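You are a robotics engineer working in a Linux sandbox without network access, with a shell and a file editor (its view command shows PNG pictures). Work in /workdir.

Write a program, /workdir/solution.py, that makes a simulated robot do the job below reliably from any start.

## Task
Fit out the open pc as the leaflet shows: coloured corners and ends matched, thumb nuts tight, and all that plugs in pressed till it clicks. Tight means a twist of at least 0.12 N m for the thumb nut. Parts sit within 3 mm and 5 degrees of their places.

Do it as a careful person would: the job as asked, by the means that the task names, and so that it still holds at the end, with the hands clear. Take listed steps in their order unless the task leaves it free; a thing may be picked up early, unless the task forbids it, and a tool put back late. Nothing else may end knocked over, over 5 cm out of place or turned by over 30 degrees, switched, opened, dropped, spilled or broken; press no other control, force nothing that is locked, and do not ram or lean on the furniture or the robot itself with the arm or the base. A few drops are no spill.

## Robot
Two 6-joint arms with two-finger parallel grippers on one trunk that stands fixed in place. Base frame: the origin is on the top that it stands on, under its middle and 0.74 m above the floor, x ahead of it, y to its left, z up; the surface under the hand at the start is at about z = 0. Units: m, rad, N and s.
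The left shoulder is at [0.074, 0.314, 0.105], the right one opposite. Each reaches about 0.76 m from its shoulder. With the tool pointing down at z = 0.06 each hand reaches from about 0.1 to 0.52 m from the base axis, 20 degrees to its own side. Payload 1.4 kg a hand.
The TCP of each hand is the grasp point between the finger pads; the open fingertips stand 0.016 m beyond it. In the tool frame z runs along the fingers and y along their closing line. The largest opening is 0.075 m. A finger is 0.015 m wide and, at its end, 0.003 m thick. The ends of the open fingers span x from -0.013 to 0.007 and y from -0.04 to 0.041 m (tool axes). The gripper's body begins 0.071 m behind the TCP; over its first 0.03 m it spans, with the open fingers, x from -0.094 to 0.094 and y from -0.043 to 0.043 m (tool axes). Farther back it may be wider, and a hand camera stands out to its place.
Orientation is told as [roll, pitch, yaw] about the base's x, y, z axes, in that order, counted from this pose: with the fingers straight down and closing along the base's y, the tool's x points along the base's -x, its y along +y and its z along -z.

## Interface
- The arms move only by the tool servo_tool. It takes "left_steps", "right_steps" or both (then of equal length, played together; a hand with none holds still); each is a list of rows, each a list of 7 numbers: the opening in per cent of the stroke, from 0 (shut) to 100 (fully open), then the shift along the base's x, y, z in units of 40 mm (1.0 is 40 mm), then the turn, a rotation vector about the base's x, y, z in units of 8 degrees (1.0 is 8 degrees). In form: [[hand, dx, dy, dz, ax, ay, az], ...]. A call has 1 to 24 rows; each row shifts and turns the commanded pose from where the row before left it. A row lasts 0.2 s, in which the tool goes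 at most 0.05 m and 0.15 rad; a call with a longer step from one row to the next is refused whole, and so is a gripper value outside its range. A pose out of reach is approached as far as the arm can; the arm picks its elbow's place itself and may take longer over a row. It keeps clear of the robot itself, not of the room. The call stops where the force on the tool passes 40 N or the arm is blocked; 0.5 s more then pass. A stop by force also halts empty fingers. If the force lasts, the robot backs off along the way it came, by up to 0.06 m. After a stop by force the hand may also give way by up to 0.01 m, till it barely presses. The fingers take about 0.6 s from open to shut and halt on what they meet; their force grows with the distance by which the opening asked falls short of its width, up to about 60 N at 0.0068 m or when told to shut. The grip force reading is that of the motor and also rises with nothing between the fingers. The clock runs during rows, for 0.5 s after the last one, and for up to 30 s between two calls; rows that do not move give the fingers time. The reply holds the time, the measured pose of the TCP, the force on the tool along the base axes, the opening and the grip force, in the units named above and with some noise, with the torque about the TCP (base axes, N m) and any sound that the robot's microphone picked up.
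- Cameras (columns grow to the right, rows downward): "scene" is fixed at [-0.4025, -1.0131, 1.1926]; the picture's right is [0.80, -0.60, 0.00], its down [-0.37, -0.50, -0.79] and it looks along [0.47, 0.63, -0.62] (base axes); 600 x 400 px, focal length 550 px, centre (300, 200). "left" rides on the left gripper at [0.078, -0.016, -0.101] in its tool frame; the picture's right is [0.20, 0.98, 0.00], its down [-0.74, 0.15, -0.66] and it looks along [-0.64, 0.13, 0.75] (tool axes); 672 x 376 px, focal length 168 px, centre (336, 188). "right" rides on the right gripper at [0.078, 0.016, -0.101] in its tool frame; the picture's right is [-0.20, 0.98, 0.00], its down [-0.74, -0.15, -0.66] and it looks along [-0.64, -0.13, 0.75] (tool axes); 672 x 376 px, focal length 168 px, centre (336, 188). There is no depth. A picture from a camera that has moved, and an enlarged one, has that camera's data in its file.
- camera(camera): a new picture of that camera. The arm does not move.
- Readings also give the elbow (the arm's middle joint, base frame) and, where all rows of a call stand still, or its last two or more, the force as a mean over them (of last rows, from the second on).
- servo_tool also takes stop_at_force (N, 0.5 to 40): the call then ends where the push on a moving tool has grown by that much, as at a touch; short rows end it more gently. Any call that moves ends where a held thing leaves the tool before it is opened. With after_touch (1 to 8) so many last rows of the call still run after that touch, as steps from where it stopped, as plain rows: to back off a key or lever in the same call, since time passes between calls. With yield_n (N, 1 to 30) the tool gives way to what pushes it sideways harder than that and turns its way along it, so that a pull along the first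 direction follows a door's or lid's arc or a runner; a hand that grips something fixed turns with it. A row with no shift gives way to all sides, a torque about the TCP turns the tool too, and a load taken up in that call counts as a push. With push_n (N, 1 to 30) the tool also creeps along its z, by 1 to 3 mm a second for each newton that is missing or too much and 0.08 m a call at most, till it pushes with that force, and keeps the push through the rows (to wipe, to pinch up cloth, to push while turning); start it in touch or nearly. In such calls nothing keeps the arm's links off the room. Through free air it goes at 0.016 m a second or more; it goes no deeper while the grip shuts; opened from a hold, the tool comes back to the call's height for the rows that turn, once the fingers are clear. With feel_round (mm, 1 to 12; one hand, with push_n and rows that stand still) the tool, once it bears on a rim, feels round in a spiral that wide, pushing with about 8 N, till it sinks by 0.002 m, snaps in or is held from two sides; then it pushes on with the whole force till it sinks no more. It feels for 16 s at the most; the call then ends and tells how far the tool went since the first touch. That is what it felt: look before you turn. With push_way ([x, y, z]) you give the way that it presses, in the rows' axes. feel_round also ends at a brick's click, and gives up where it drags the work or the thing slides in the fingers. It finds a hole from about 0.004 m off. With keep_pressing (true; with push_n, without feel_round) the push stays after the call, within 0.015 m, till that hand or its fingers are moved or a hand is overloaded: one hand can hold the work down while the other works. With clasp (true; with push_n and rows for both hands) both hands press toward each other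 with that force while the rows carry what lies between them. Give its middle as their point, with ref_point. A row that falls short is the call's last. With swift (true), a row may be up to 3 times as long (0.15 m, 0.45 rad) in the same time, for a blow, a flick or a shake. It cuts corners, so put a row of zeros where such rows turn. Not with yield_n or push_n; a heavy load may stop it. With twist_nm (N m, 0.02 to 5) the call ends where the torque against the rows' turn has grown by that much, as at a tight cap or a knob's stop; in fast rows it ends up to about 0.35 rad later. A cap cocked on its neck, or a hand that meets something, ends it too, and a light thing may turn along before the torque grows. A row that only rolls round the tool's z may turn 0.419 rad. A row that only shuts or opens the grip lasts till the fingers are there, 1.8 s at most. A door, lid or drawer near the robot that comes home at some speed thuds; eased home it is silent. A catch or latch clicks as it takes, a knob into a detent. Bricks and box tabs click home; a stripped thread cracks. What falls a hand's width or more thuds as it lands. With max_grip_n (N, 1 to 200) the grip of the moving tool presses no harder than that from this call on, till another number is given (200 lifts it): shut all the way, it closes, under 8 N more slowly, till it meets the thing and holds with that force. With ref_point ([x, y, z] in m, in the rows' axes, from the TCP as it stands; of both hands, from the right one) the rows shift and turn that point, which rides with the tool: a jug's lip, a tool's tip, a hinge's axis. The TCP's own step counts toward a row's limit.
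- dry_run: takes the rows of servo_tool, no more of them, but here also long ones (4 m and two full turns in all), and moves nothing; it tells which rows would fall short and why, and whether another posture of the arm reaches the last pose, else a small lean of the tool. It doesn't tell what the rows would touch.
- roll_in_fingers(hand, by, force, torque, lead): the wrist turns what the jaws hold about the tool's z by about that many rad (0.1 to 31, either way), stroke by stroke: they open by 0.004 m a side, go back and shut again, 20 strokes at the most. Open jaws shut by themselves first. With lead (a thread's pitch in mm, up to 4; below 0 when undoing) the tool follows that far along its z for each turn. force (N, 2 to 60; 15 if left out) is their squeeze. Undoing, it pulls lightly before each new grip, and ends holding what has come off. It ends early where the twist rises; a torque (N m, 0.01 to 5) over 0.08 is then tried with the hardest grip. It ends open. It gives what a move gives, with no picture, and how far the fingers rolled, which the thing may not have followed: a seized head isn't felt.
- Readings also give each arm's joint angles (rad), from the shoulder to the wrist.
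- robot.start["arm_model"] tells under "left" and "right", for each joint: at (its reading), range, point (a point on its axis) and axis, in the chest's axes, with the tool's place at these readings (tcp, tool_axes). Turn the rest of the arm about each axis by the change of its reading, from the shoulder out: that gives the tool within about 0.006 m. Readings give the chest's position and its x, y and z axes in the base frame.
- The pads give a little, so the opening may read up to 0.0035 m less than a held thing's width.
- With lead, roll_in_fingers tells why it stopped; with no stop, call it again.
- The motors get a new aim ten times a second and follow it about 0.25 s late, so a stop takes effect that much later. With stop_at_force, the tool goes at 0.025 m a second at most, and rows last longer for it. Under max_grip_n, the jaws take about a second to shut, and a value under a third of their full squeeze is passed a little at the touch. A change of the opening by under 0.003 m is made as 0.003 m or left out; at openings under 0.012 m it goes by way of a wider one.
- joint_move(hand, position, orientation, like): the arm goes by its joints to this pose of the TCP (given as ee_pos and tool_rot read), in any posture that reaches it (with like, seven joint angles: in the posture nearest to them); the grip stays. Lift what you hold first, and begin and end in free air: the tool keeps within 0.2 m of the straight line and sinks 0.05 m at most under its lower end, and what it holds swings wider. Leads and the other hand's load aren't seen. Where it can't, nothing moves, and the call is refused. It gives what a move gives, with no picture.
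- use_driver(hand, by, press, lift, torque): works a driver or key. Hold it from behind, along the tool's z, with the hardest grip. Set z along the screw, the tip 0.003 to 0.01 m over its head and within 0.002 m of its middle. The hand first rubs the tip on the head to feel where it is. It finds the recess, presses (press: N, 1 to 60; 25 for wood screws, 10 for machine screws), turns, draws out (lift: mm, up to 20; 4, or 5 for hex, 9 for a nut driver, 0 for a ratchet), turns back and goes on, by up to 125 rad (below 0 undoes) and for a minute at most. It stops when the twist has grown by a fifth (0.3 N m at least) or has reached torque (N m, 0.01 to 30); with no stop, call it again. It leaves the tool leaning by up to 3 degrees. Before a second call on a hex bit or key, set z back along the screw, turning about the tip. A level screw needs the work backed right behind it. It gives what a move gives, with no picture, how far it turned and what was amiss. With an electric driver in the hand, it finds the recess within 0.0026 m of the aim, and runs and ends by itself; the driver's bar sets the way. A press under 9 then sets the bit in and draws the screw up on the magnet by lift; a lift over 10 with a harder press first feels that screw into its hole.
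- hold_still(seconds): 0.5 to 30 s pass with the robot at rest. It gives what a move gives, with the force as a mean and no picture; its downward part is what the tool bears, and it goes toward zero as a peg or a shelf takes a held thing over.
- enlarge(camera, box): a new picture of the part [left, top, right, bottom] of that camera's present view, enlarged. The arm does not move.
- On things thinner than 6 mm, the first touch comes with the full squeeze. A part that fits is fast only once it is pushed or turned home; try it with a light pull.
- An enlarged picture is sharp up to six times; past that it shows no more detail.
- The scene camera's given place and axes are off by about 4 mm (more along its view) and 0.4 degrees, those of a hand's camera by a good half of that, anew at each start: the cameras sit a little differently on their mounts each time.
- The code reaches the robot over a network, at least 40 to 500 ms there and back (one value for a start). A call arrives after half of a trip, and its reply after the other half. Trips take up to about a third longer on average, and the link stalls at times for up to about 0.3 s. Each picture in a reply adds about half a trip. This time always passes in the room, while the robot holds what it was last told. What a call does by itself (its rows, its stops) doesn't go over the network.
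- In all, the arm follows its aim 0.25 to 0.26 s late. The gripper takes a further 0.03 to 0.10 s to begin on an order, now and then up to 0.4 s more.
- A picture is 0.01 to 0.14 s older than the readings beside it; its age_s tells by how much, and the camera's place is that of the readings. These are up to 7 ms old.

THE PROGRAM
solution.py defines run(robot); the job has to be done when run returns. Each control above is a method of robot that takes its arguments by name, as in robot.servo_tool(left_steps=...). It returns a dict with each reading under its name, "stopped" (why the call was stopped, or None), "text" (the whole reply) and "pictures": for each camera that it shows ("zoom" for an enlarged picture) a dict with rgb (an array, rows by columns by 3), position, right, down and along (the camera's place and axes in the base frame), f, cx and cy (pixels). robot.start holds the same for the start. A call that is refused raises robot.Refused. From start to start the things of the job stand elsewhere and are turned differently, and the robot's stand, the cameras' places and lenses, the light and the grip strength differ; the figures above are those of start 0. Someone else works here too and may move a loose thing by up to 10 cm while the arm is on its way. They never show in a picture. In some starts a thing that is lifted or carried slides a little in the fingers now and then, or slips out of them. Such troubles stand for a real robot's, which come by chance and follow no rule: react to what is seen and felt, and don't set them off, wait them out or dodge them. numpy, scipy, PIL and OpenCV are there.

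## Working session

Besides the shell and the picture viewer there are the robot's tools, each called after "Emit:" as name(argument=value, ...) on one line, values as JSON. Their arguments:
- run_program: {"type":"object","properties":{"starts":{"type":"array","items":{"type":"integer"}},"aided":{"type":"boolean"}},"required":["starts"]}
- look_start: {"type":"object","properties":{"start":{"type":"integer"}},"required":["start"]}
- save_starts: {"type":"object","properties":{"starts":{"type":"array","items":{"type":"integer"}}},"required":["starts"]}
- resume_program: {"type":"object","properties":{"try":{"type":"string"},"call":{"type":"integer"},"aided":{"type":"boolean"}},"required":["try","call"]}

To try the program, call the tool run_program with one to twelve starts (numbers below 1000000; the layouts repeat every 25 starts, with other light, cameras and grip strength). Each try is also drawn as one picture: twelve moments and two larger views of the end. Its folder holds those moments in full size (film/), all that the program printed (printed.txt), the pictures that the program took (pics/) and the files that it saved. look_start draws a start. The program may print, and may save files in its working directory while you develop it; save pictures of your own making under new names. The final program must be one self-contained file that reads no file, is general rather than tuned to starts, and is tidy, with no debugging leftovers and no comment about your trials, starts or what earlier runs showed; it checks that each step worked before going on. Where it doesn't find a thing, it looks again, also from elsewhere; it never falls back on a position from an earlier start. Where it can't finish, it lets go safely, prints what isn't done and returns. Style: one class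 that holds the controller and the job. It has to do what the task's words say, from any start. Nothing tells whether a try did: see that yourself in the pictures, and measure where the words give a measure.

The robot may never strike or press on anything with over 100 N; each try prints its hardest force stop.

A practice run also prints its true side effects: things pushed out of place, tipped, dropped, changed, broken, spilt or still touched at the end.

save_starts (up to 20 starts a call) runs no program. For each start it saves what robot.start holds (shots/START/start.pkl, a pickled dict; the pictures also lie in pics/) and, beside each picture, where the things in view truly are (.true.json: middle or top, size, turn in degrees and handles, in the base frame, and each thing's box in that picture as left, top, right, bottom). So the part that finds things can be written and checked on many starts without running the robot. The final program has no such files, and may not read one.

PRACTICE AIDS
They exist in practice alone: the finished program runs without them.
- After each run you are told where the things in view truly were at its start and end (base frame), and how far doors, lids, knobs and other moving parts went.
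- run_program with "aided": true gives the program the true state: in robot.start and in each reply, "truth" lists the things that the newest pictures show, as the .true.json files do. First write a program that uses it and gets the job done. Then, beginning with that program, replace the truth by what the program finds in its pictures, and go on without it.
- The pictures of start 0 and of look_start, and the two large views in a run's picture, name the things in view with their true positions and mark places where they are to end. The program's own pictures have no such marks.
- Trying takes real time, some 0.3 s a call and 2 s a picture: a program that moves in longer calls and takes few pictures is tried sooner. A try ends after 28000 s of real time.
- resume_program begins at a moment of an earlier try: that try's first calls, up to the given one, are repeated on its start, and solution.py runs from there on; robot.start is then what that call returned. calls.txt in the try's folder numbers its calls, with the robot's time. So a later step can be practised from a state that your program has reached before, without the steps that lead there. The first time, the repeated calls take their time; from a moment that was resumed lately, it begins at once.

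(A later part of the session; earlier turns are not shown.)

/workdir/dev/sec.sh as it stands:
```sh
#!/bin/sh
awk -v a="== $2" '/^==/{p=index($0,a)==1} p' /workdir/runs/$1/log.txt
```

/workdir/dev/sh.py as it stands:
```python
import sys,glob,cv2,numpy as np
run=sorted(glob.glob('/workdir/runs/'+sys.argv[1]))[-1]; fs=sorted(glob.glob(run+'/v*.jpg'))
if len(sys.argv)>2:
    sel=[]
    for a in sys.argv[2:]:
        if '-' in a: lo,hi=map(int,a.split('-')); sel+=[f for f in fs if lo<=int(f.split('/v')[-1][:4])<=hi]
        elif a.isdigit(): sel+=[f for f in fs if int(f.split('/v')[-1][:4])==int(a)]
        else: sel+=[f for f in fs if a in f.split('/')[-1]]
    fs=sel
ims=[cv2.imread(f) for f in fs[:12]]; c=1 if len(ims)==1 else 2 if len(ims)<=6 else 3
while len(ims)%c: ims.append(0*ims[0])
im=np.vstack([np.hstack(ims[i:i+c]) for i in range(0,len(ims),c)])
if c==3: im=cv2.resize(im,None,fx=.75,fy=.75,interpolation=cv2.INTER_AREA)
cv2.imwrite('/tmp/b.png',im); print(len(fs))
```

```bash
cd /workdir; sed -n '203,207p' runs/045_start25/calls.txt | cut -c1-300; python3 dev/sh.py 045_start26 44 49 74; cp /tmp/b.png /tmp/b1.png; python3 - <<'E'
import cv2,numpy as np,glob
fs=[sorted(glob.glob('/workdir/runs/045_start%d/v%04d_offer*'%x))[0] for x in ((26,44),(26,49),(26,70),(26,74),(39,46),(39,51))]
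ims=[cv2.imread(f) for f in fs]; cv2.imwrite('/tmp/b.png',np.vstack([np.hstack(ims[i:i+2]) for i in (0,2,4)]))
E
```

```text
203 478.7 s servo_tool
204 480.8 s servo_tool
205 483.4 s servo_tool
206 485.5 s servo_tool
207 487.6 s servo_tool
3
```

View /tmp/b.png

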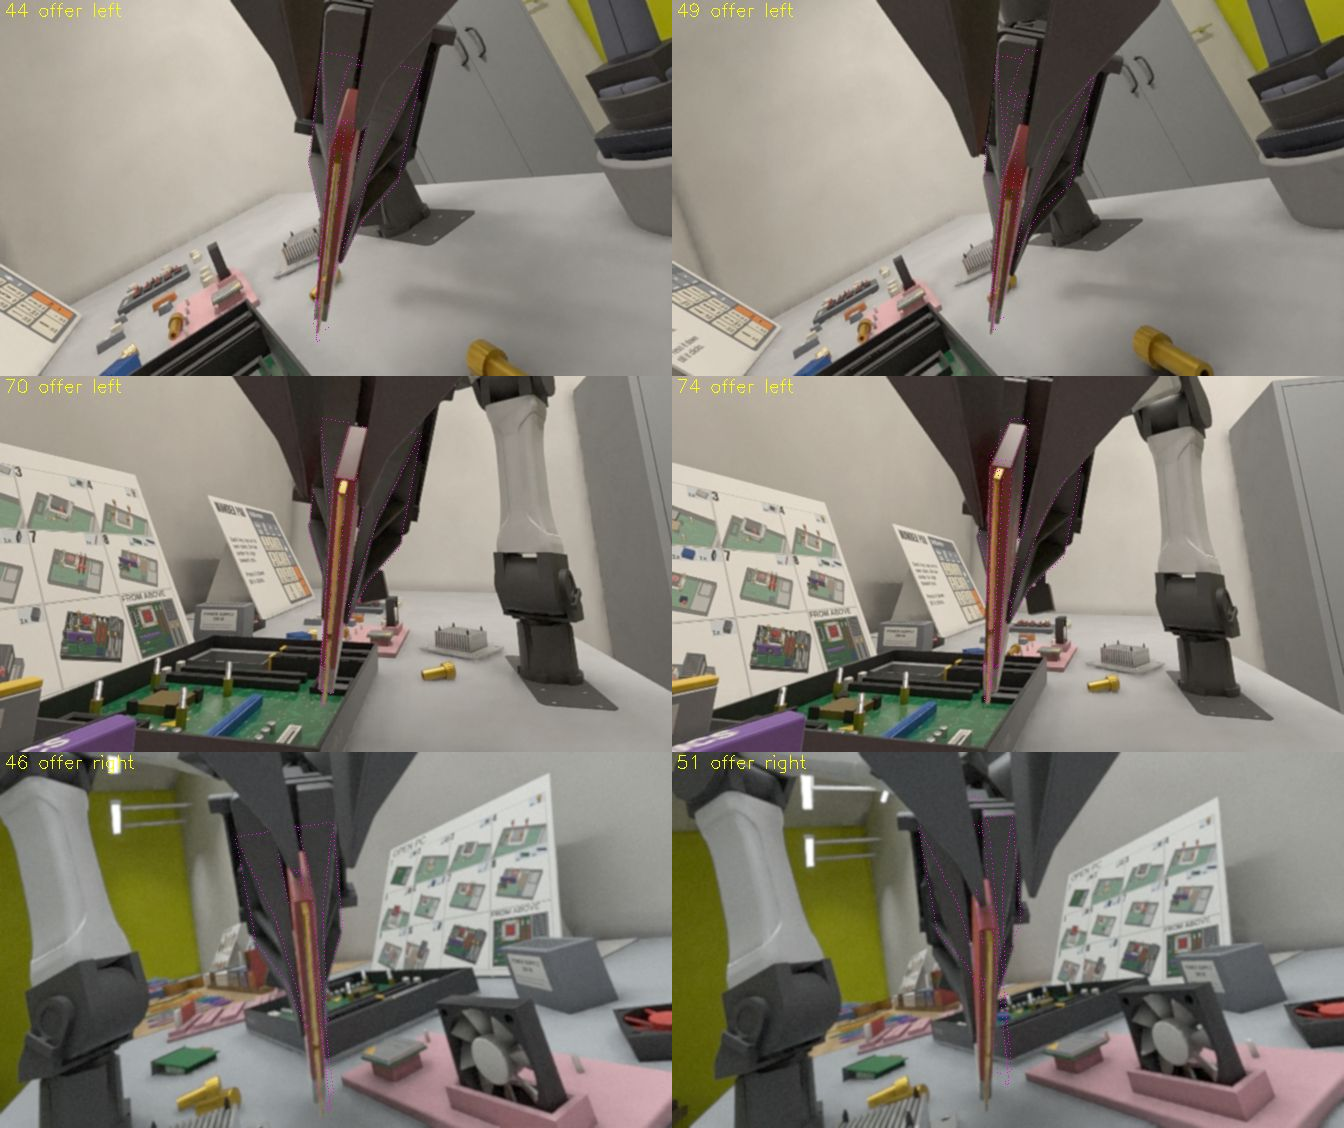

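```bash
cd /workdir; sh dev/sec.sh 045_start26 7.0 | grep -v "register\|   press" | cut -c1-170 | head -30; grep -h "felt" -A4 runs/045_start{26,28,29,36,39}/log.txt | grep "felt\|seen" | sed "s/'time_s.*first touch'//; s/{'stopped': //" | cut -c1-140 | head -24
```

```text
== 7.0 network card
[291] plan network card holds [5, 0] ends [2.3 0.3] cost 7.5 left hand_over
[297] inspect network card found 0.02 merit 0.00 [-4.4  0.3  0.1 -0.1 -2.1 -0.9] at [315.7 255.6  21.2] rivals 0.40 0.79 0.69 1.00
Trying again: the network card is not where it was.
[299] anchored [ 0.  -0.1  0.1  0.   0.   0.1] F [ 0.1 -0.7  0.7]
[302] anchored [0. 0. 0. 0. 0. 0.] F [-0.5  0.2  1.1]
[316] look_for network card 4 [361.  300.   11.6] up [1.  0.1 0. ] merit 0.35
[323]   closer [357.9 299.1  11.6] up [1.  0.1 0. ] merit 0.47
[323] plan network card holds [3, 0] ends [2.4 0.4] cost 8.2 left hand_over
[327] inspect network card found 0.80 merit 0.63 [-0.1 -0.3 -0.  -0.5 -0.5 -0.4] at [358.3 298.7  11. ] rivals 0.06 0.46 0.05 0.25 0.30
[336] load network card views 1 found 0.76 width 45.1 [-0.1 -0.2 -0.3  1.3 -0.2 -0.9]
[336] plan network card holds [1] ends [2.3 0.3] cost 5.1 left hand_over
[344] load network card views 2 found 0.57 width 45.1 [ 1.2 -0.1  0.1  0.1 -0.3 -1.1]
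[348] offer found 0.49 [ 0.4 -0.  -0.   2.1 -3.8 -3.9]
[353] offer found 0.46 [-0.4  0.6 -0.3 -0.3  2.4 -1.7]
[360] closed width 10.4 for 9.9
[364] load network card views 1 found 0.36 width 9.6 [-0.6  1.5  0.1  1.6 -0.4 -0.5]
[364] plan network card holds [1] ends [2.3 0.5] cost 0.5 right insert
[370] load network card views 2 found 0.27 width 9.6 [-0.  -0.8  0.1  0.9  0.3 -1.7]
[376] load network card views 2 found 0.46 width 9.6 [-0.7 -1.3 -0.3 -0.8 -0.5  3.4]
[376] shown network card  found 0.46 choice 0 1.00 0.34 0.35 0.31 0.32 0.24 0.29 0.19 0.32 0.24 0.46 0.42
[376] plan network card holds [1] ends [2.3 0.4] cost 0.5 right insert
[383] load network card views 2 found 0.24 width 9.6 [-0.2  0.  -0.   0.7  0.   0.4]
[386] load network card views 2 found 0.22 width 9.6 [-0.1  0.1 -0.1  0.1 -0.   0. ]
[397] touch [-0.1  0.1 -0.1 -0.6 -1.  -2.8] F [-1.3 -0.3 -0.1] 
[399] load network card views 2 found 0.22 width 9.6 [-0.1  0.1 -0.   0.3 -0.1  0.2]
[399]   seen [-0.1  0.1  0.  -1.1 -0.4 -3.2] height -3.1 F [-1.3 -0.3 -0.1] 
[403] load network card views 2 found 0.25 width 9.6 [-0.2 -0.1 -0.  -0.2  0.1 -0.3]
[412] touch [-0.2  0.2 -0.2 -0.6 -0.9 -2.4] F [0.4 0.3 1.1] 
[414] load network card views 2 found 0.22 width 9.6 [-0.   0.4  0.1 -0.   0.1 -0.1]
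[133] felt F [ 1.3  0.5 10.3] None, : [0.0001, 0.0003, -0.0036], 'halt': None}
[280] felt F [-2.4  0.8  9.8] None, : [0.0001, 0.0001, -0.0034], 'stops so far': '1, the hardest at 40 N', 'halt': None}
[48] felt F [ 2.8 -0.8 10.7] None, : [-0.0001, -0.0002, -0.0038], 'halt': None}
[100] felt F [-4.9  1.9  8.9] None, : [-0.0001, -0.0001, -0.0042], 'halt': None}
[48] felt F [ 1.9 -1.2  9.8] None, : [-0.0001, 0.0, -0.0036], 'halt': None}
[97] felt F [-0.3 -0.3  9.5] None, : [0.0, -0.0002, -0.0036], 'halt': None}
[103] felt F [-4.2 -1.5  8.6] None, : [0.0, -0.0001, -0.0037], 'halt': None}
[201] felt F [-2.9  0.2  9.5] None, : [0.0001, 0.0, -0.0035], 'halt': None}
[138] felt F [-2.2 -0.2  9.3] None, : [0.0001, 0.0, -0.0037], 'halt': None}
[236] felt F [2.7 0.2 9.5] None, : [-0.0002, -0.0002, -0.0036], 'halt': None}
```

```bash
cd /workdir; ls; wc -l src/*.py; cat mk.sh; cat src/m_hand.py
```

```text
__pycache__
dev
exp
mk.sh
pics
runs
shots
solution.py
src
src_c10
src_c11
src_c12
src_c6
src_c7
src_c8
src_c9
start0
survey.py
survey2.py
   103 src/a_head.py
    96 src/b_solids.py
   233 src/c_models.py
   240 src/d_vision.py
   361 src/d_vision2.py
   237 src/e_arm.py
    55 src/f_map.py
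    53 src/f_plan.py
   318 src/g_robot.py
   147 src/h_calib.py
   155 src/i_find.py
   230 src/j_plan.py
    93 src/k_work.py
   203 src/l_look.py
   317 src/m_hand.py
   109 src/n_job.py
  2950 total
#!/bin/sh
cd /workdir; cat src/*.py exp/dev.py $1 > solution.py; python3 -m py_compile solution.py && python3 -m pyflakes solution.py 2>/dev/null | grep -v "imported but" | head

    # ------------------------------------------------------------ handling the parts

    def grasp(self, arm, part, grip):
        """Shuts the fingers and checks that the part is between them."""
        opening = arm.opening
        for _ in range(3):
            self.grip(arm, 0)
            if arm.width < grip.width:
                break
        trace('closed width %.1f for %.1f' % (arm.width / MM, grip.width / MM), level=1 if abs(arm.width - grip.width + MM) > MM else 2)  #dbg
        widest = max(grip.width, grip.opening - 2 * SLACK) + (4.5 * MM if grip.width > 0.02 else 2.5 * MM)
        if self.other(arm).load:
            widest = grip.width + 1.5 * MM
        if not max(grip.width - 5.5 * MM, 0.6 * MM if grip.width > THIN else -MM) < arm.width < widest:
            self.grip(arm, opening)
            self.miss(part, "was missed by the fingers")
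        arm.load = Record(part=part, pose=inverse(grip.pose), width=grip.width, sure=False, refused=False, found=0)

    def miss(self, part, why):
        """Gives up a try at a part; after two of them it is looked for anew."""
        part.misses += 1
        if part.misses > 1 and not any(arm.load for arm in self.arms):
            self.lose(part, why, doubted=True)
        raise Trouble(f"the {part.kind.name} {why}")

    def release(self, arm):
        load, arm.load = arm.load, None
        load.part.pose = self.tool(arm) @ load.pose
        self.grip(arm, max(load.width, arm.width) + 2 * SLACK)

    def way_in(self, arm, part, tool):
        """The shift back from a grip on a part along which the open hand comes to it most freely."""
        upward = unit(UP - tool[:3, Y] * tool[Z, Y])
        ways = unit(np.array([upward, upward - tool[:3, Z], -tool[:3, Z]]))
        shifts = ways[:, None] * np.linspace(0.25, 1, 7)[:, None] * HOVER
        tools = shifted(tool, shifts.reshape(-1, 3))
        joints = self.solve(arm, tools)
        room = np.minimum(self.room(arm, joints, arm.opening),
                          room_to_hand(apply(inverse(tools) @ part.pose, part.kind.skin), arm.opening).min(1))
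        reached = np.minimum.accumulate(self.reach(arm, joints).reshape(3, -1) > 0.015, 1)
        worth = np.minimum(np.minimum.accumulate(room.reshape(3, -1), 1), 3.5 * MM) + 0.1 * shifts[..., Z]
        return shifts.reshape(-1, 3)[np.where(reached, worth, -1).argmax()]

    def take(self, arm, part, grip):
        """Picks a part up, unless a close look shows it to lie otherwise."""
        self.chart()
        self.park(self.other(arm))
        self.grip(arm, grip.opening)
        self.chart(part)
        back = self.way_in(arm, part, part.pose @ grip.approach)
        self.chart()
        self.go_near(arm, shifted(part.pose @ grip.approach, back))
        lay = self.inspect(arm, part)
        if lay is None:
            return
        self.chart(part)
        tool = lay @ grip.approach
        self.steer(arm, shifted(tool, 0.75 * back), 1.5 * MM)
        tips = apply(part.pose @ grip.approach, fingertips(arm.opening))
        low = apply(part.pose, part.kind.skin)[:, Z].max() < tips[:, Z].min() + 0.014
        beyond = 4 * MM * (low and room_over(self.levels, tips, 9).min() < 4 * MM)
        if self.creep(arm, shifted(tool, -beyond * unit(back)), 8 * MM) > 3.5 * MM + beyond:
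            self.miss(part, "could not be got at")
        if beyond:
            self.relax(arm)
        self.grasp(arm, part, grip)
        self.withdraw(arm, HOVER * UP, 3)
        if arm.width > grip.width + 1.5 * MM:
            arm.load.pose = inverse(grip.approach)
        self.check_load(arm)
        if grip.width <= THIN:
            view = self.look_over(arm, part.shape, lay, 0.02)
            if fit([view], part.shape, lay, doubt(1, 2), self.scene()).found > arm.load.found:
                self.creep(arm, tool, 8 * MM)
                self.release(arm)
                self.miss(part, "did not come up")
        part.misses = 0

    def shove(self, arm, part, tool, shift):
        """Sets the shut fingertips down in this pose and slides a part along with them, unless it lies otherwise."""
        self.chart()
        self.park(self.other(arm))
        self.grip(arm, 0)
        before = part.pose
        self.go_near(arm, shifted(tool, 0.5 * HOVER * UP))
        lay = self.inspect(arm, part)
        if lay is None:
            return
        tool = shifted(tool, apply(lay, part.shape.middle) - apply(before, part.shape.middle))
        if self.creep(arm, shifted(tool, -7 * MM * UP), 5 * MM) > 11 * MM:
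            self.miss(part, "could not be got at")
        start = self.tool(arm)
        joints = self.solve(arm, shifted(start, np.linspace(0, 1, 9)[:, None] * shift))
        leads = FRICTION / STIFFNESS * np.tanh(np.gradient(joints, axis=0) / 0.003)
        leads += deflection(arm.side, joints, 2 * unit(shift) - 4 * UP)
        try:
            self.glide(arm, joints + leads, 0.15)
        finally:
            trace('shoved', (self.tool(arm) - start)[:3, 3] / MM, 'of', shift / MM, 'F', arm.force)  #dbg
            part.pose = shifted(part.pose, (self.tool(arm) - start)[:3, 3] * [1, 1, 0])
        self.relax(arm)
        self.withdraw(arm, 1.5 * HOVER * UP, 3)
        self.inspect(arm, part)

    def set_down(self, arm, frame):
        """Stands the held part on the table."""
        self.chart()
        self.park(self.other(arm))
        self.go_near(arm, shifted(frame @ inverse(arm.load.pose), 0.5 * HOVER * UP))
        self.check_load(arm)
        if self.creep(arm, shifted(frame @ inverse(arm.load.pose), -4 * MM * UP), 5 * MM) > 11 * MM:
            raise Trouble(f"something lies where the {arm.load.part.kind.name} was to be set down")
        self.relax(arm)
        self.release(arm)
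        self.withdraw(arm, HOVER * UP)

    def put_down(self, arm):
        """Lays the held part on the table, on a side of its own if the grip allows."""
        load, part = arm.load, arm.load.part
        self.chart()
        part.kind = tumbled(part.kind)
        hanging = spin(Y, np.array([-30, 0, 30]) * DEG) @ DOWNWARD @ load.pose[:3, :3]
        turns = spin(Z, np.arange(8)[:, None] * 45 * DEG) @ np.r_[part.kind.rests, hanging]
        points = apply(pose(turns.reshape(-1, 3, 3)), part.shape.skin)
        feet = np.c_[points.mean(1)[:, :2], points[..., Z].min(1)]
        spots = self.free_spots(length(part.shape.high - part.shape.low) / 2, 5, least=-1)
        frames = pose(turns.reshape(-1, 3, 3), spots[:, None] - feet).reshape(-1, 4, 4)
        shaky = 10 * (np.arange(turns.shape[1]) >= len(part.kind.rests)) + 60 * np.ptp(points[:turns.shape[1], :, Z], axis=1)
        costs = self.rate_picks(arm, part.kind, frames, grip_of(load)).reshape(-1, len(shaky)) + shaky
        if np.isinf(costs.min()):
            raise Trouble(f"there is no place to put the {part.kind.name} down")
        self.set_down(arm, frames[costs.argmin()])

    def hand_over(self, giver, joints, grip):
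        """Passes the held part to the other hand."""
        taker, part = self.other(giver), giver.load.part
        self.chart()
        self.park(taker)
        self.grip(taker, grip.opening)
        self.go_near(giver, self.links(giver, joints).tool)
        before = giver.load.pose
        self.fit_load(giver, self.load_views(giver), [])
        if not giver.load.sure:
            return self.show_load(giver)
        if length(apply(giver.load.pose @ grip.pose, PAD) - apply(before @ grip.pose, PAD)) > 6 * MM:
            return
        frame = self.feel_load(giver)
        offer = joined(part.shape, [(fingers_shape(round(giver.width, 4)), inverse(giver.load.pose))])
        points = np.r_[part.shape.skin, apply(inverse(giver.load.pose), [[0, 0, -0.02], [0, 0, TIP]])]
        self.go_near(taker, frame @ grip.pose @ BACK)
        for back in (0.6, 0):
            self.feel_load(giver)
            view = self.look_at(taker, apply(frame, points), 0.02)
            del view.own[1]
            spread = about(pose(position=-part.shape.middle), doubt(0.6, 3 if back else 1.5))
            seen = home_in([view], offer, frame, spread, [], self.random, 0.3)
            trace('offer found %.2f' % seen.found, steps(frame, seen.pose))  #dbg
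            shot([view], offer, seen.pose, [], 'offer')  #dbg
            frame = seen.pose if seen.found > 0.2 else frame
            if self.creep(taker, frame @ grip.pose @ pose(position=[0, 0, -back * HOVER]), 8 * MM) > 3 * MM:
                raise Trouble(f"the {taker.name} hand could not get at the {part.kind.name}")
        self.grasp(taker, part, grip)
        self.release(giver)
        self.withdraw(giver, -HOVER * self.tool(giver)[:3, Z])
        self.glide(giver, self.route(giver, self.parking(giver)) or [giver.joints])
        self.check_load(taker)

    def insert(self, arm, seat):
        """Brings the held part over its seat and fits it, unless a look shows that its grip won't do."""
        load, part, kind = arm.load, arm.load.part, arm.load.part.kind
        self.chart()
        if load.refused:
            return self.show_load(arm)
        self.park(self.other(arm))
        turn = self.rate_seats(arm, kind, self.seat_poses(kind, seat), grip_of(load)).argmin()
        place = pose(position=seat) @ kind.turns[turn]
        self.go_near(arm, holding(load, self.pc.pose @ place, kind.entry + 0.012))
        hands = self.post_witness(arm, part.shape, shifted(self.pc.pose @ place, kind.entry * UP))
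        seen = self.sight_seat(hands, place)
        if not load.sure:
            return self.show_load(arm)
        if not self.can_seat(arm, place):
            return
        self.steer(arm, holding(load, seen, kind.entry + 0.007), 1.5 * MM)
        clicks = self.clicks
        seen = self.push_home(hands, place)
        self.release(arm)
        part.pose = self.pc.pose @ place @ inverse(seen) @ part.pose
        self.withdraw(arm, 0.7 * HOVER * UP, 3)
        if kind.clicks and self.clicks <= clicks:
            self.lose(part, "came out again")
        height = 0 if kind.clicks else self.check_seated(hands, part, place)
        part.seat, part.pose = seat, shifted(self.pc.pose @ place, (height if kind.proud else 0) * UP)

    def can_seat(self, arm, place):
        """Tells whether the hand has the reach and the room to bring its load, as it now sits, into this place."""
        return self.rate_seats(arm, arm.load.part.kind, (self.pc.pose @ place)[None], grip_of(arm.load)).min() < np.inf

    def lodging(self, arm, seen):
        """How high the held part stands over a place, and whether it has entered that or is on its rim."""
        kind, local = arm.load.part.kind, inverse(seen) @ self.tool(arm) @ arm.load.pose
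        height, aside = apply(local, kind.shape.foot)[:, Z].max(), length(local[:2, 3])
        near = kind.proud - 3 * MM < height < kind.entry + 2.5 * MM and aside < (2.5 if kind.round else 3.5) * MM
        entered = near and height < 0.65 * kind.entry + 0.2 * kind.proud
        trace('  seen', steps(seen, self.tool(arm) @ arm.load.pose), 'height %.1f' % (height / MM), 'F', arm.force, 'in' if entered else 'rim' if near else '')  #dbg
        return Record(height=height, entered=entered, on_rim=near and not entered)

    def push_home(self, hands, place):
        """Feels the held part into its place and presses it; gives the place as the hand's readings have it."""
        arm, clicks = hands[0], self.clicks
        load, kind = arm.load, arm.load.part.kind
        seen, vain = self.sight_seat(hands, place), 0
        for peck in PECKS:
            aim = shifted(seen, peck * spin(Z, self.random.uniform(0, 2 * math.pi))[:, X])
            self.steer(arm, holding(load, aim, kind.entry + 0.003), 0.5 * MM, [1, 1, 0.25])
            self.creep(arm, holding(load, aim, -3 * MM), 3 * MM)
            trace('touch', steps(seen, self.tool(arm) @ load.pose), 'F', arm.force, 'click' if self.clicks > clicks else '')  #dbg
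            for may_feel in (kind.force > FEEL, False):
                if self.clicks > clicks:
                    self.relax(arm)
                    return seen
                seen = self.sight_seat(hands, place)
                lodged = self.lodging(arm, seen)
                if not (may_feel and lodged.on_rim):
                    break
                self.feel_in(arm)
            if load.found < 0.2 and not kind.clicks:
                raise Trouble(f"the {kind.name} has shifted in the fingers")
            if lodged.entered or (lodged.on_rim and peck and kind.entry < 0.01):
                miss = (seen - self.tool(arm) @ load.pose)[:3, 3] * [1, 1, 0]
                self.press(arm, kind.force, 3 * miss / max(length(miss), 0.8 * MM), clicks)
                if self.clicks > clicks or not kind.clicks:
                    return seen
                vain += 1
            else:
                self.relax(arm)
                vain += lodged.height > kind.entry + 2.5 * MM
            self.withdraw(arm, (kind.entry + 4 * MM - min(lodged.height, kind.entry)) * UP, 2)
            seen = self.sight_seat(hands, place)
            if vain > 1 or not self.can_seat(arm, place):
                break
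        load.refused = True
        raise Trouble(f"the {kind.name} does not go home")

    # ------------------------------------------------------------ the thumb nuts

    def plan_strokes(self, nut):
        """The arm that can turn a nut farthest in one grip, and the tool's poses on that stroke in the nut's axes."""
        self.chart(nut)
        turns = pose(spin(Z, np.arange(0, -360, -10) * DEG), [0, 0, 0.0295])
        best = Record(worth=0)
        for arm, tilt in itertools.product(self.arms, range(0, 41, 8)):
            grips = turns @ pose(spin(Y, -tilt * DEG) @ DOWNWARD) @ pose(position=[0, 0, -TIP])
            costs = self.rate(arm, self.pc.pose @ pose(position=nut.seat) @ grips, np.full(36, 0.016), np.full(36, 0.033), 0.02)
            order = np.roll(np.arange(36), -costs.argmax())
            run = max(np.split(order, np.nonzero(np.isinf(costs[order]))[0]), key=len)[1:]
            run = run[max(len(run) - 18, 0) // 2:][:18]
            worth = (len(run) - 1) * (1 - tilt / 55) - costs[run].mean() if len(run) > 3 else 0
            if worth > best.worth:
                best = Record(worth=worth, arm=arm, grips=grips[run])
        if best.worth == 0:
            raise Trouble("no way was found to turn the thumb nut")
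        trace('strokes', best.arm.name, 'tilt %.0f' % (math.acos(-best.grips[0][Z, Z]) / DEG), 'run', len(best.grips))  #dbg
        return best.arm, best.grips

    def stroke(self, arm, tools, twist):
        """Grips a nut, turns it through these poses and goes back open; gives the angle and whether the twist stopped it."""
        start, joints = self.tool(arm), self.solve(arm, tools)
        if length((tools[0] - start)[:3, 3] * [1, 1, 0.7]) > 2.5 * MM:
            self.steer(arm, tools[0], 1.5 * MM, [1, 1, 0.6])
        leads = np.linspace(1, 1.5, len(joints))[:, None] * deflection(arm.side, joints, -2.5 * UP)
        leads[-1] = 0
        arm.opening = 0
        reply = self.send(arm, np.r_[[arm.aim], self.paced(arm, (joints + leads)[1:])], twist_nm=twist)
        tight, width, end = "torque" in str(reply["halt"]), arm.width, self.tool(arm)
        reached = length(gap(tools, end)[:, :3]).argmin()
        trace('stroke %.0f' % (length(gap(start, end)[:3]) / DEG), 'w %.1f tq' % (width / MM), arm.torque[2] * 1e3, 'F', arm.force, (start - tools[0])[:3, 3] / MM, (end - tools[reached])[:3, 3] / MM, 'tight' if tight else reply['halt'] or '', level=1.5)  #dbg
        if not tight:
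            self.unhindered(arm, reply)
        if abs(width - 0.0155) > 3 * MM:
            raise Trouble("the fingers missed the thumb nut")
        arm.opening = 0.033
        back = self.solve(arm, shifted(tools[reached::-1], np.minimum(np.arange(reached, -1, -1), 2)[:, None] * MM * UP))
        self.unhindered(arm, self.send(arm, np.r_[[arm.aim], self.paced(arm, back + arm.trim)], 1))
        if reached > 2:
            self.learn(arm, tools[0])
        return length(gap(start, end)[:3]), tight

    def tighten(self, nut):
        """Screws a nut down on its stud; tells whether it is tight."""
        arm, grips = self.plan_strokes(nut)
        place = pose(position=nut.seat)
        left = max(gap(self.pc.pose @ place, nut.pose)[5], 0)
        self.chart()
        self.park(self.other(arm))
        self.grip(arm, 0.033)
        self.go_near(arm, shifted(self.pc.pose @ place @ grips[0], (left + 0.018) * UP))
        seen = self.as_read(self.seat_views([arm], nut, place)[0], place)
        tools = lambda: shifted(seen, max(left, 0) * UP) @ grips
        stops = 0
        try:
            if self.creep(arm, tools()[0], 8 * MM) > 4 * MM:
                raise Trouble("the fingers met something over the thumb nut")
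            while stops < 2 and left > -3 * MM:
                angle, tight = self.stroke(arm, tools(), TIGHT if left > -MM else 0.8 * TIGHT)
                left -= PITCH * max(angle, 0.5) / (2 * math.pi)
                stops = stops + 1 if tight else 0
        finally:
            self.grip(arm, 0.033)
        trace('tightened: left %.1f stops %d' % (left / MM, stops))  #dbg
        self.withdraw(arm, 0.7 * HOVER * UP)
        nut.pose = shifted(self.pc.pose @ place, max(left, 0) * UP)
        hands = self.post_witness(arm, nut.shape, nut.pose)
        height = self.check_seated(hands, nut, place)
        nut.pose = shifted(self.pc.pose @ place, max(height, 0) * UP)
        return height < 1.8 * MM and stops == 2
```

```bash
cd /workdir; cat src/k_work.py
```

```text
    # ------------------------------------------------------------ moving finely

    def ease(self, arm, joints, rest=3):
        """A short smooth move of the command to these joint angles."""
        start = unchain(arm.side, arm.aim)
        step = gap(arm.aim, chain(arm.side, joints).tool)
        count = 4 + int(max(length(step[:3]) / 0.06, length(step[3:]) / 0.02))
        shares = (1 - np.cos(np.arange(1, count + 1) * math.pi / count)) / 2
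        return self.send(arm, chain(arm.side, start + shares[:, None] * (joints - start)).tool, rest)

    def learn(self, arm, tool):
        """Learns by how much the joints trail on their way to this pose; gives what is left to go."""
        arm.trim = np.clip(arm.trim + 0.8 * (self.solve(arm, tool) - arm.joints - arm.play), -0.1, 0.1)
        here = self.tool(arm)
        trace('   step z %.1f left' % (here[2, 3] / MM), (tool - here)[:3, 3] / MM, 'rot', gap(here, tool)[:3] / DEG, 'F', arm.force, 'lead', (unchain(arm.side, arm.aim) - arm.joints) * 1e3, level=2)  #dbg
        return Record(shift=(tool - here)[:3, 3], turn=length(gap(here, tool)[:3]))

    def step_to(self, arm, tool):
        joints = self.solve(arm, tool)
        if self.reach(arm, joints) < 0:
            raise Trouble(f"the {arm.name} arm is at the end of its reach")
        self.unhindered(arm, self.ease(arm, np.clip(joints + arm.trim, JOINT_LOW, JOINT_HIGH)))
        return self.learn(arm, tool)

    def relax(self, arm):
        """Takes the push off the hand and leaves it where it is."""
        arm.trim = np.zeros(6)
        self.ease(arm, arm.joints, 2)

    def steer(self, arm, tool, within, weights=1):
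        """Brings the tool to this pose in free air."""
        for _ in range(7):
            left = self.step_to(arm, tool)
            if length(left.shift * weights) < within and left.turn < 12 * within:
                break

    def creep(self, arm, tool, stride):
        """Goes straight to this pose step by step; gives how far short of it something stopped the hand."""
        start = self.tool(arm)[:3, 3]
        way, distance = unit(tool[:3, 3] - start), length(tool[:3, 3] - start)
        left, stalls = distance, 0
        for _ in range(int(distance / stride) + 10):
            before = left
            self.step_to(arm, shifted(tool, -way * max(left - stride, 0)))
            left, strain = (tool[:3, 3] - self.tool(arm)[:3, 3]) @ way, -arm.force @ way - 4 * length(way[:2])
            stalls = (stalls + 1 + (strain > 5.5)) * (before - left < 0.4 * stride and strain > 2.5)
            if left < 0.6 * MM or stalls > 1:
                break
        return left

    def feel_in(self, arm):
        """Bears the held part on a rim and feels round till it sinks in; the command leads so that the hand keeps its tilt."""
        self.ease(arm, arm.joints + deflection(arm.side, arm.joints, -FEEL * UP), 1)
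        reply = self.send(arm, np.zeros((0, 4, 4)), 2, push_n=FEEL + 2, feel_round=3, push_way=list(-UP))
        trace('felt', 'F', arm.force, {k: v for k, v in reply.items() if k not in ('text', 'pictures') and not k.startswith(('left_', 'right_', 'chest'))})  #dbg
        if not reply["halt"]:
            self.anchor(arm)
        arm.trim = np.zeros(6)

    def press(self, arm, most, aside, clicks):
        """Presses the held part down ever harder, and with a force aside, till more clicks are heard or the force is at its most."""
        joints = arm.joints
        lean = lambda force: self.ease(arm, joints + deflection(arm.side, joints, force), 2)
        for force in (8, 16, 22, 27, 31, 35, 38, 41, 44, 47, 50):
            halted = lean(aside - force * UP)["halt"]
            trace('   press', force, 'moved', (self.tool(arm) - self.links(arm, joints).tool)[:3, 3] / MM, 'F', arm.force, level=1.5)  #dbg
            if halted or self.clicks > clicks or arm.force[Z] > most or force > 1.4 * most:
                break
        trace('pressed', force, 'F', arm.force, 'click' if self.clicks > clicks else 'silent')  #dbg
        if force > 8:
            lean(-3 * UP)
        self.relax(arm)

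    def withdraw(self, arm, shift, rest=0):
        """Moves the hand straight by this shift; it turns where the arm can't keep it as it is."""
        if length(shift) > MM:
            joints = self.displaced(arm, self.tool(arm), np.linspace(0, 1, 9)[1:, None] * shift)
            arm.trim = FRICTION / STIFFNESS * np.tanh((joints[-1] - arm.joints) / 0.02)
            if arm.load:
                arm.trim += deflection(arm.side, arm.joints, 1.5 * UP)
            self.glide(arm, np.clip(joints + arm.trim, JOINT_LOW, JOINT_HIGH), 0.3, rest)

    def go_near(self, arm, tool):
        """Brings the tool to this pose by a clear way, the last of it slowly, and lets it settle there."""
        self.attempt = arm, self.solve(arm, tool)
        if np.abs(self.solve(arm, tool) - arm.joints).max() > 0.12:
            shift = self.headroom(arm, tool)
            above = self.displaced(arm, tool, shift[None])[0]
            self.travel(arm, above)
            if shift.any():
                self.steer(arm, self.links(arm, above).tool, 4 * MM, [1, 1, 0.3])
        self.steer(arm, tool, 3 * MM)
```

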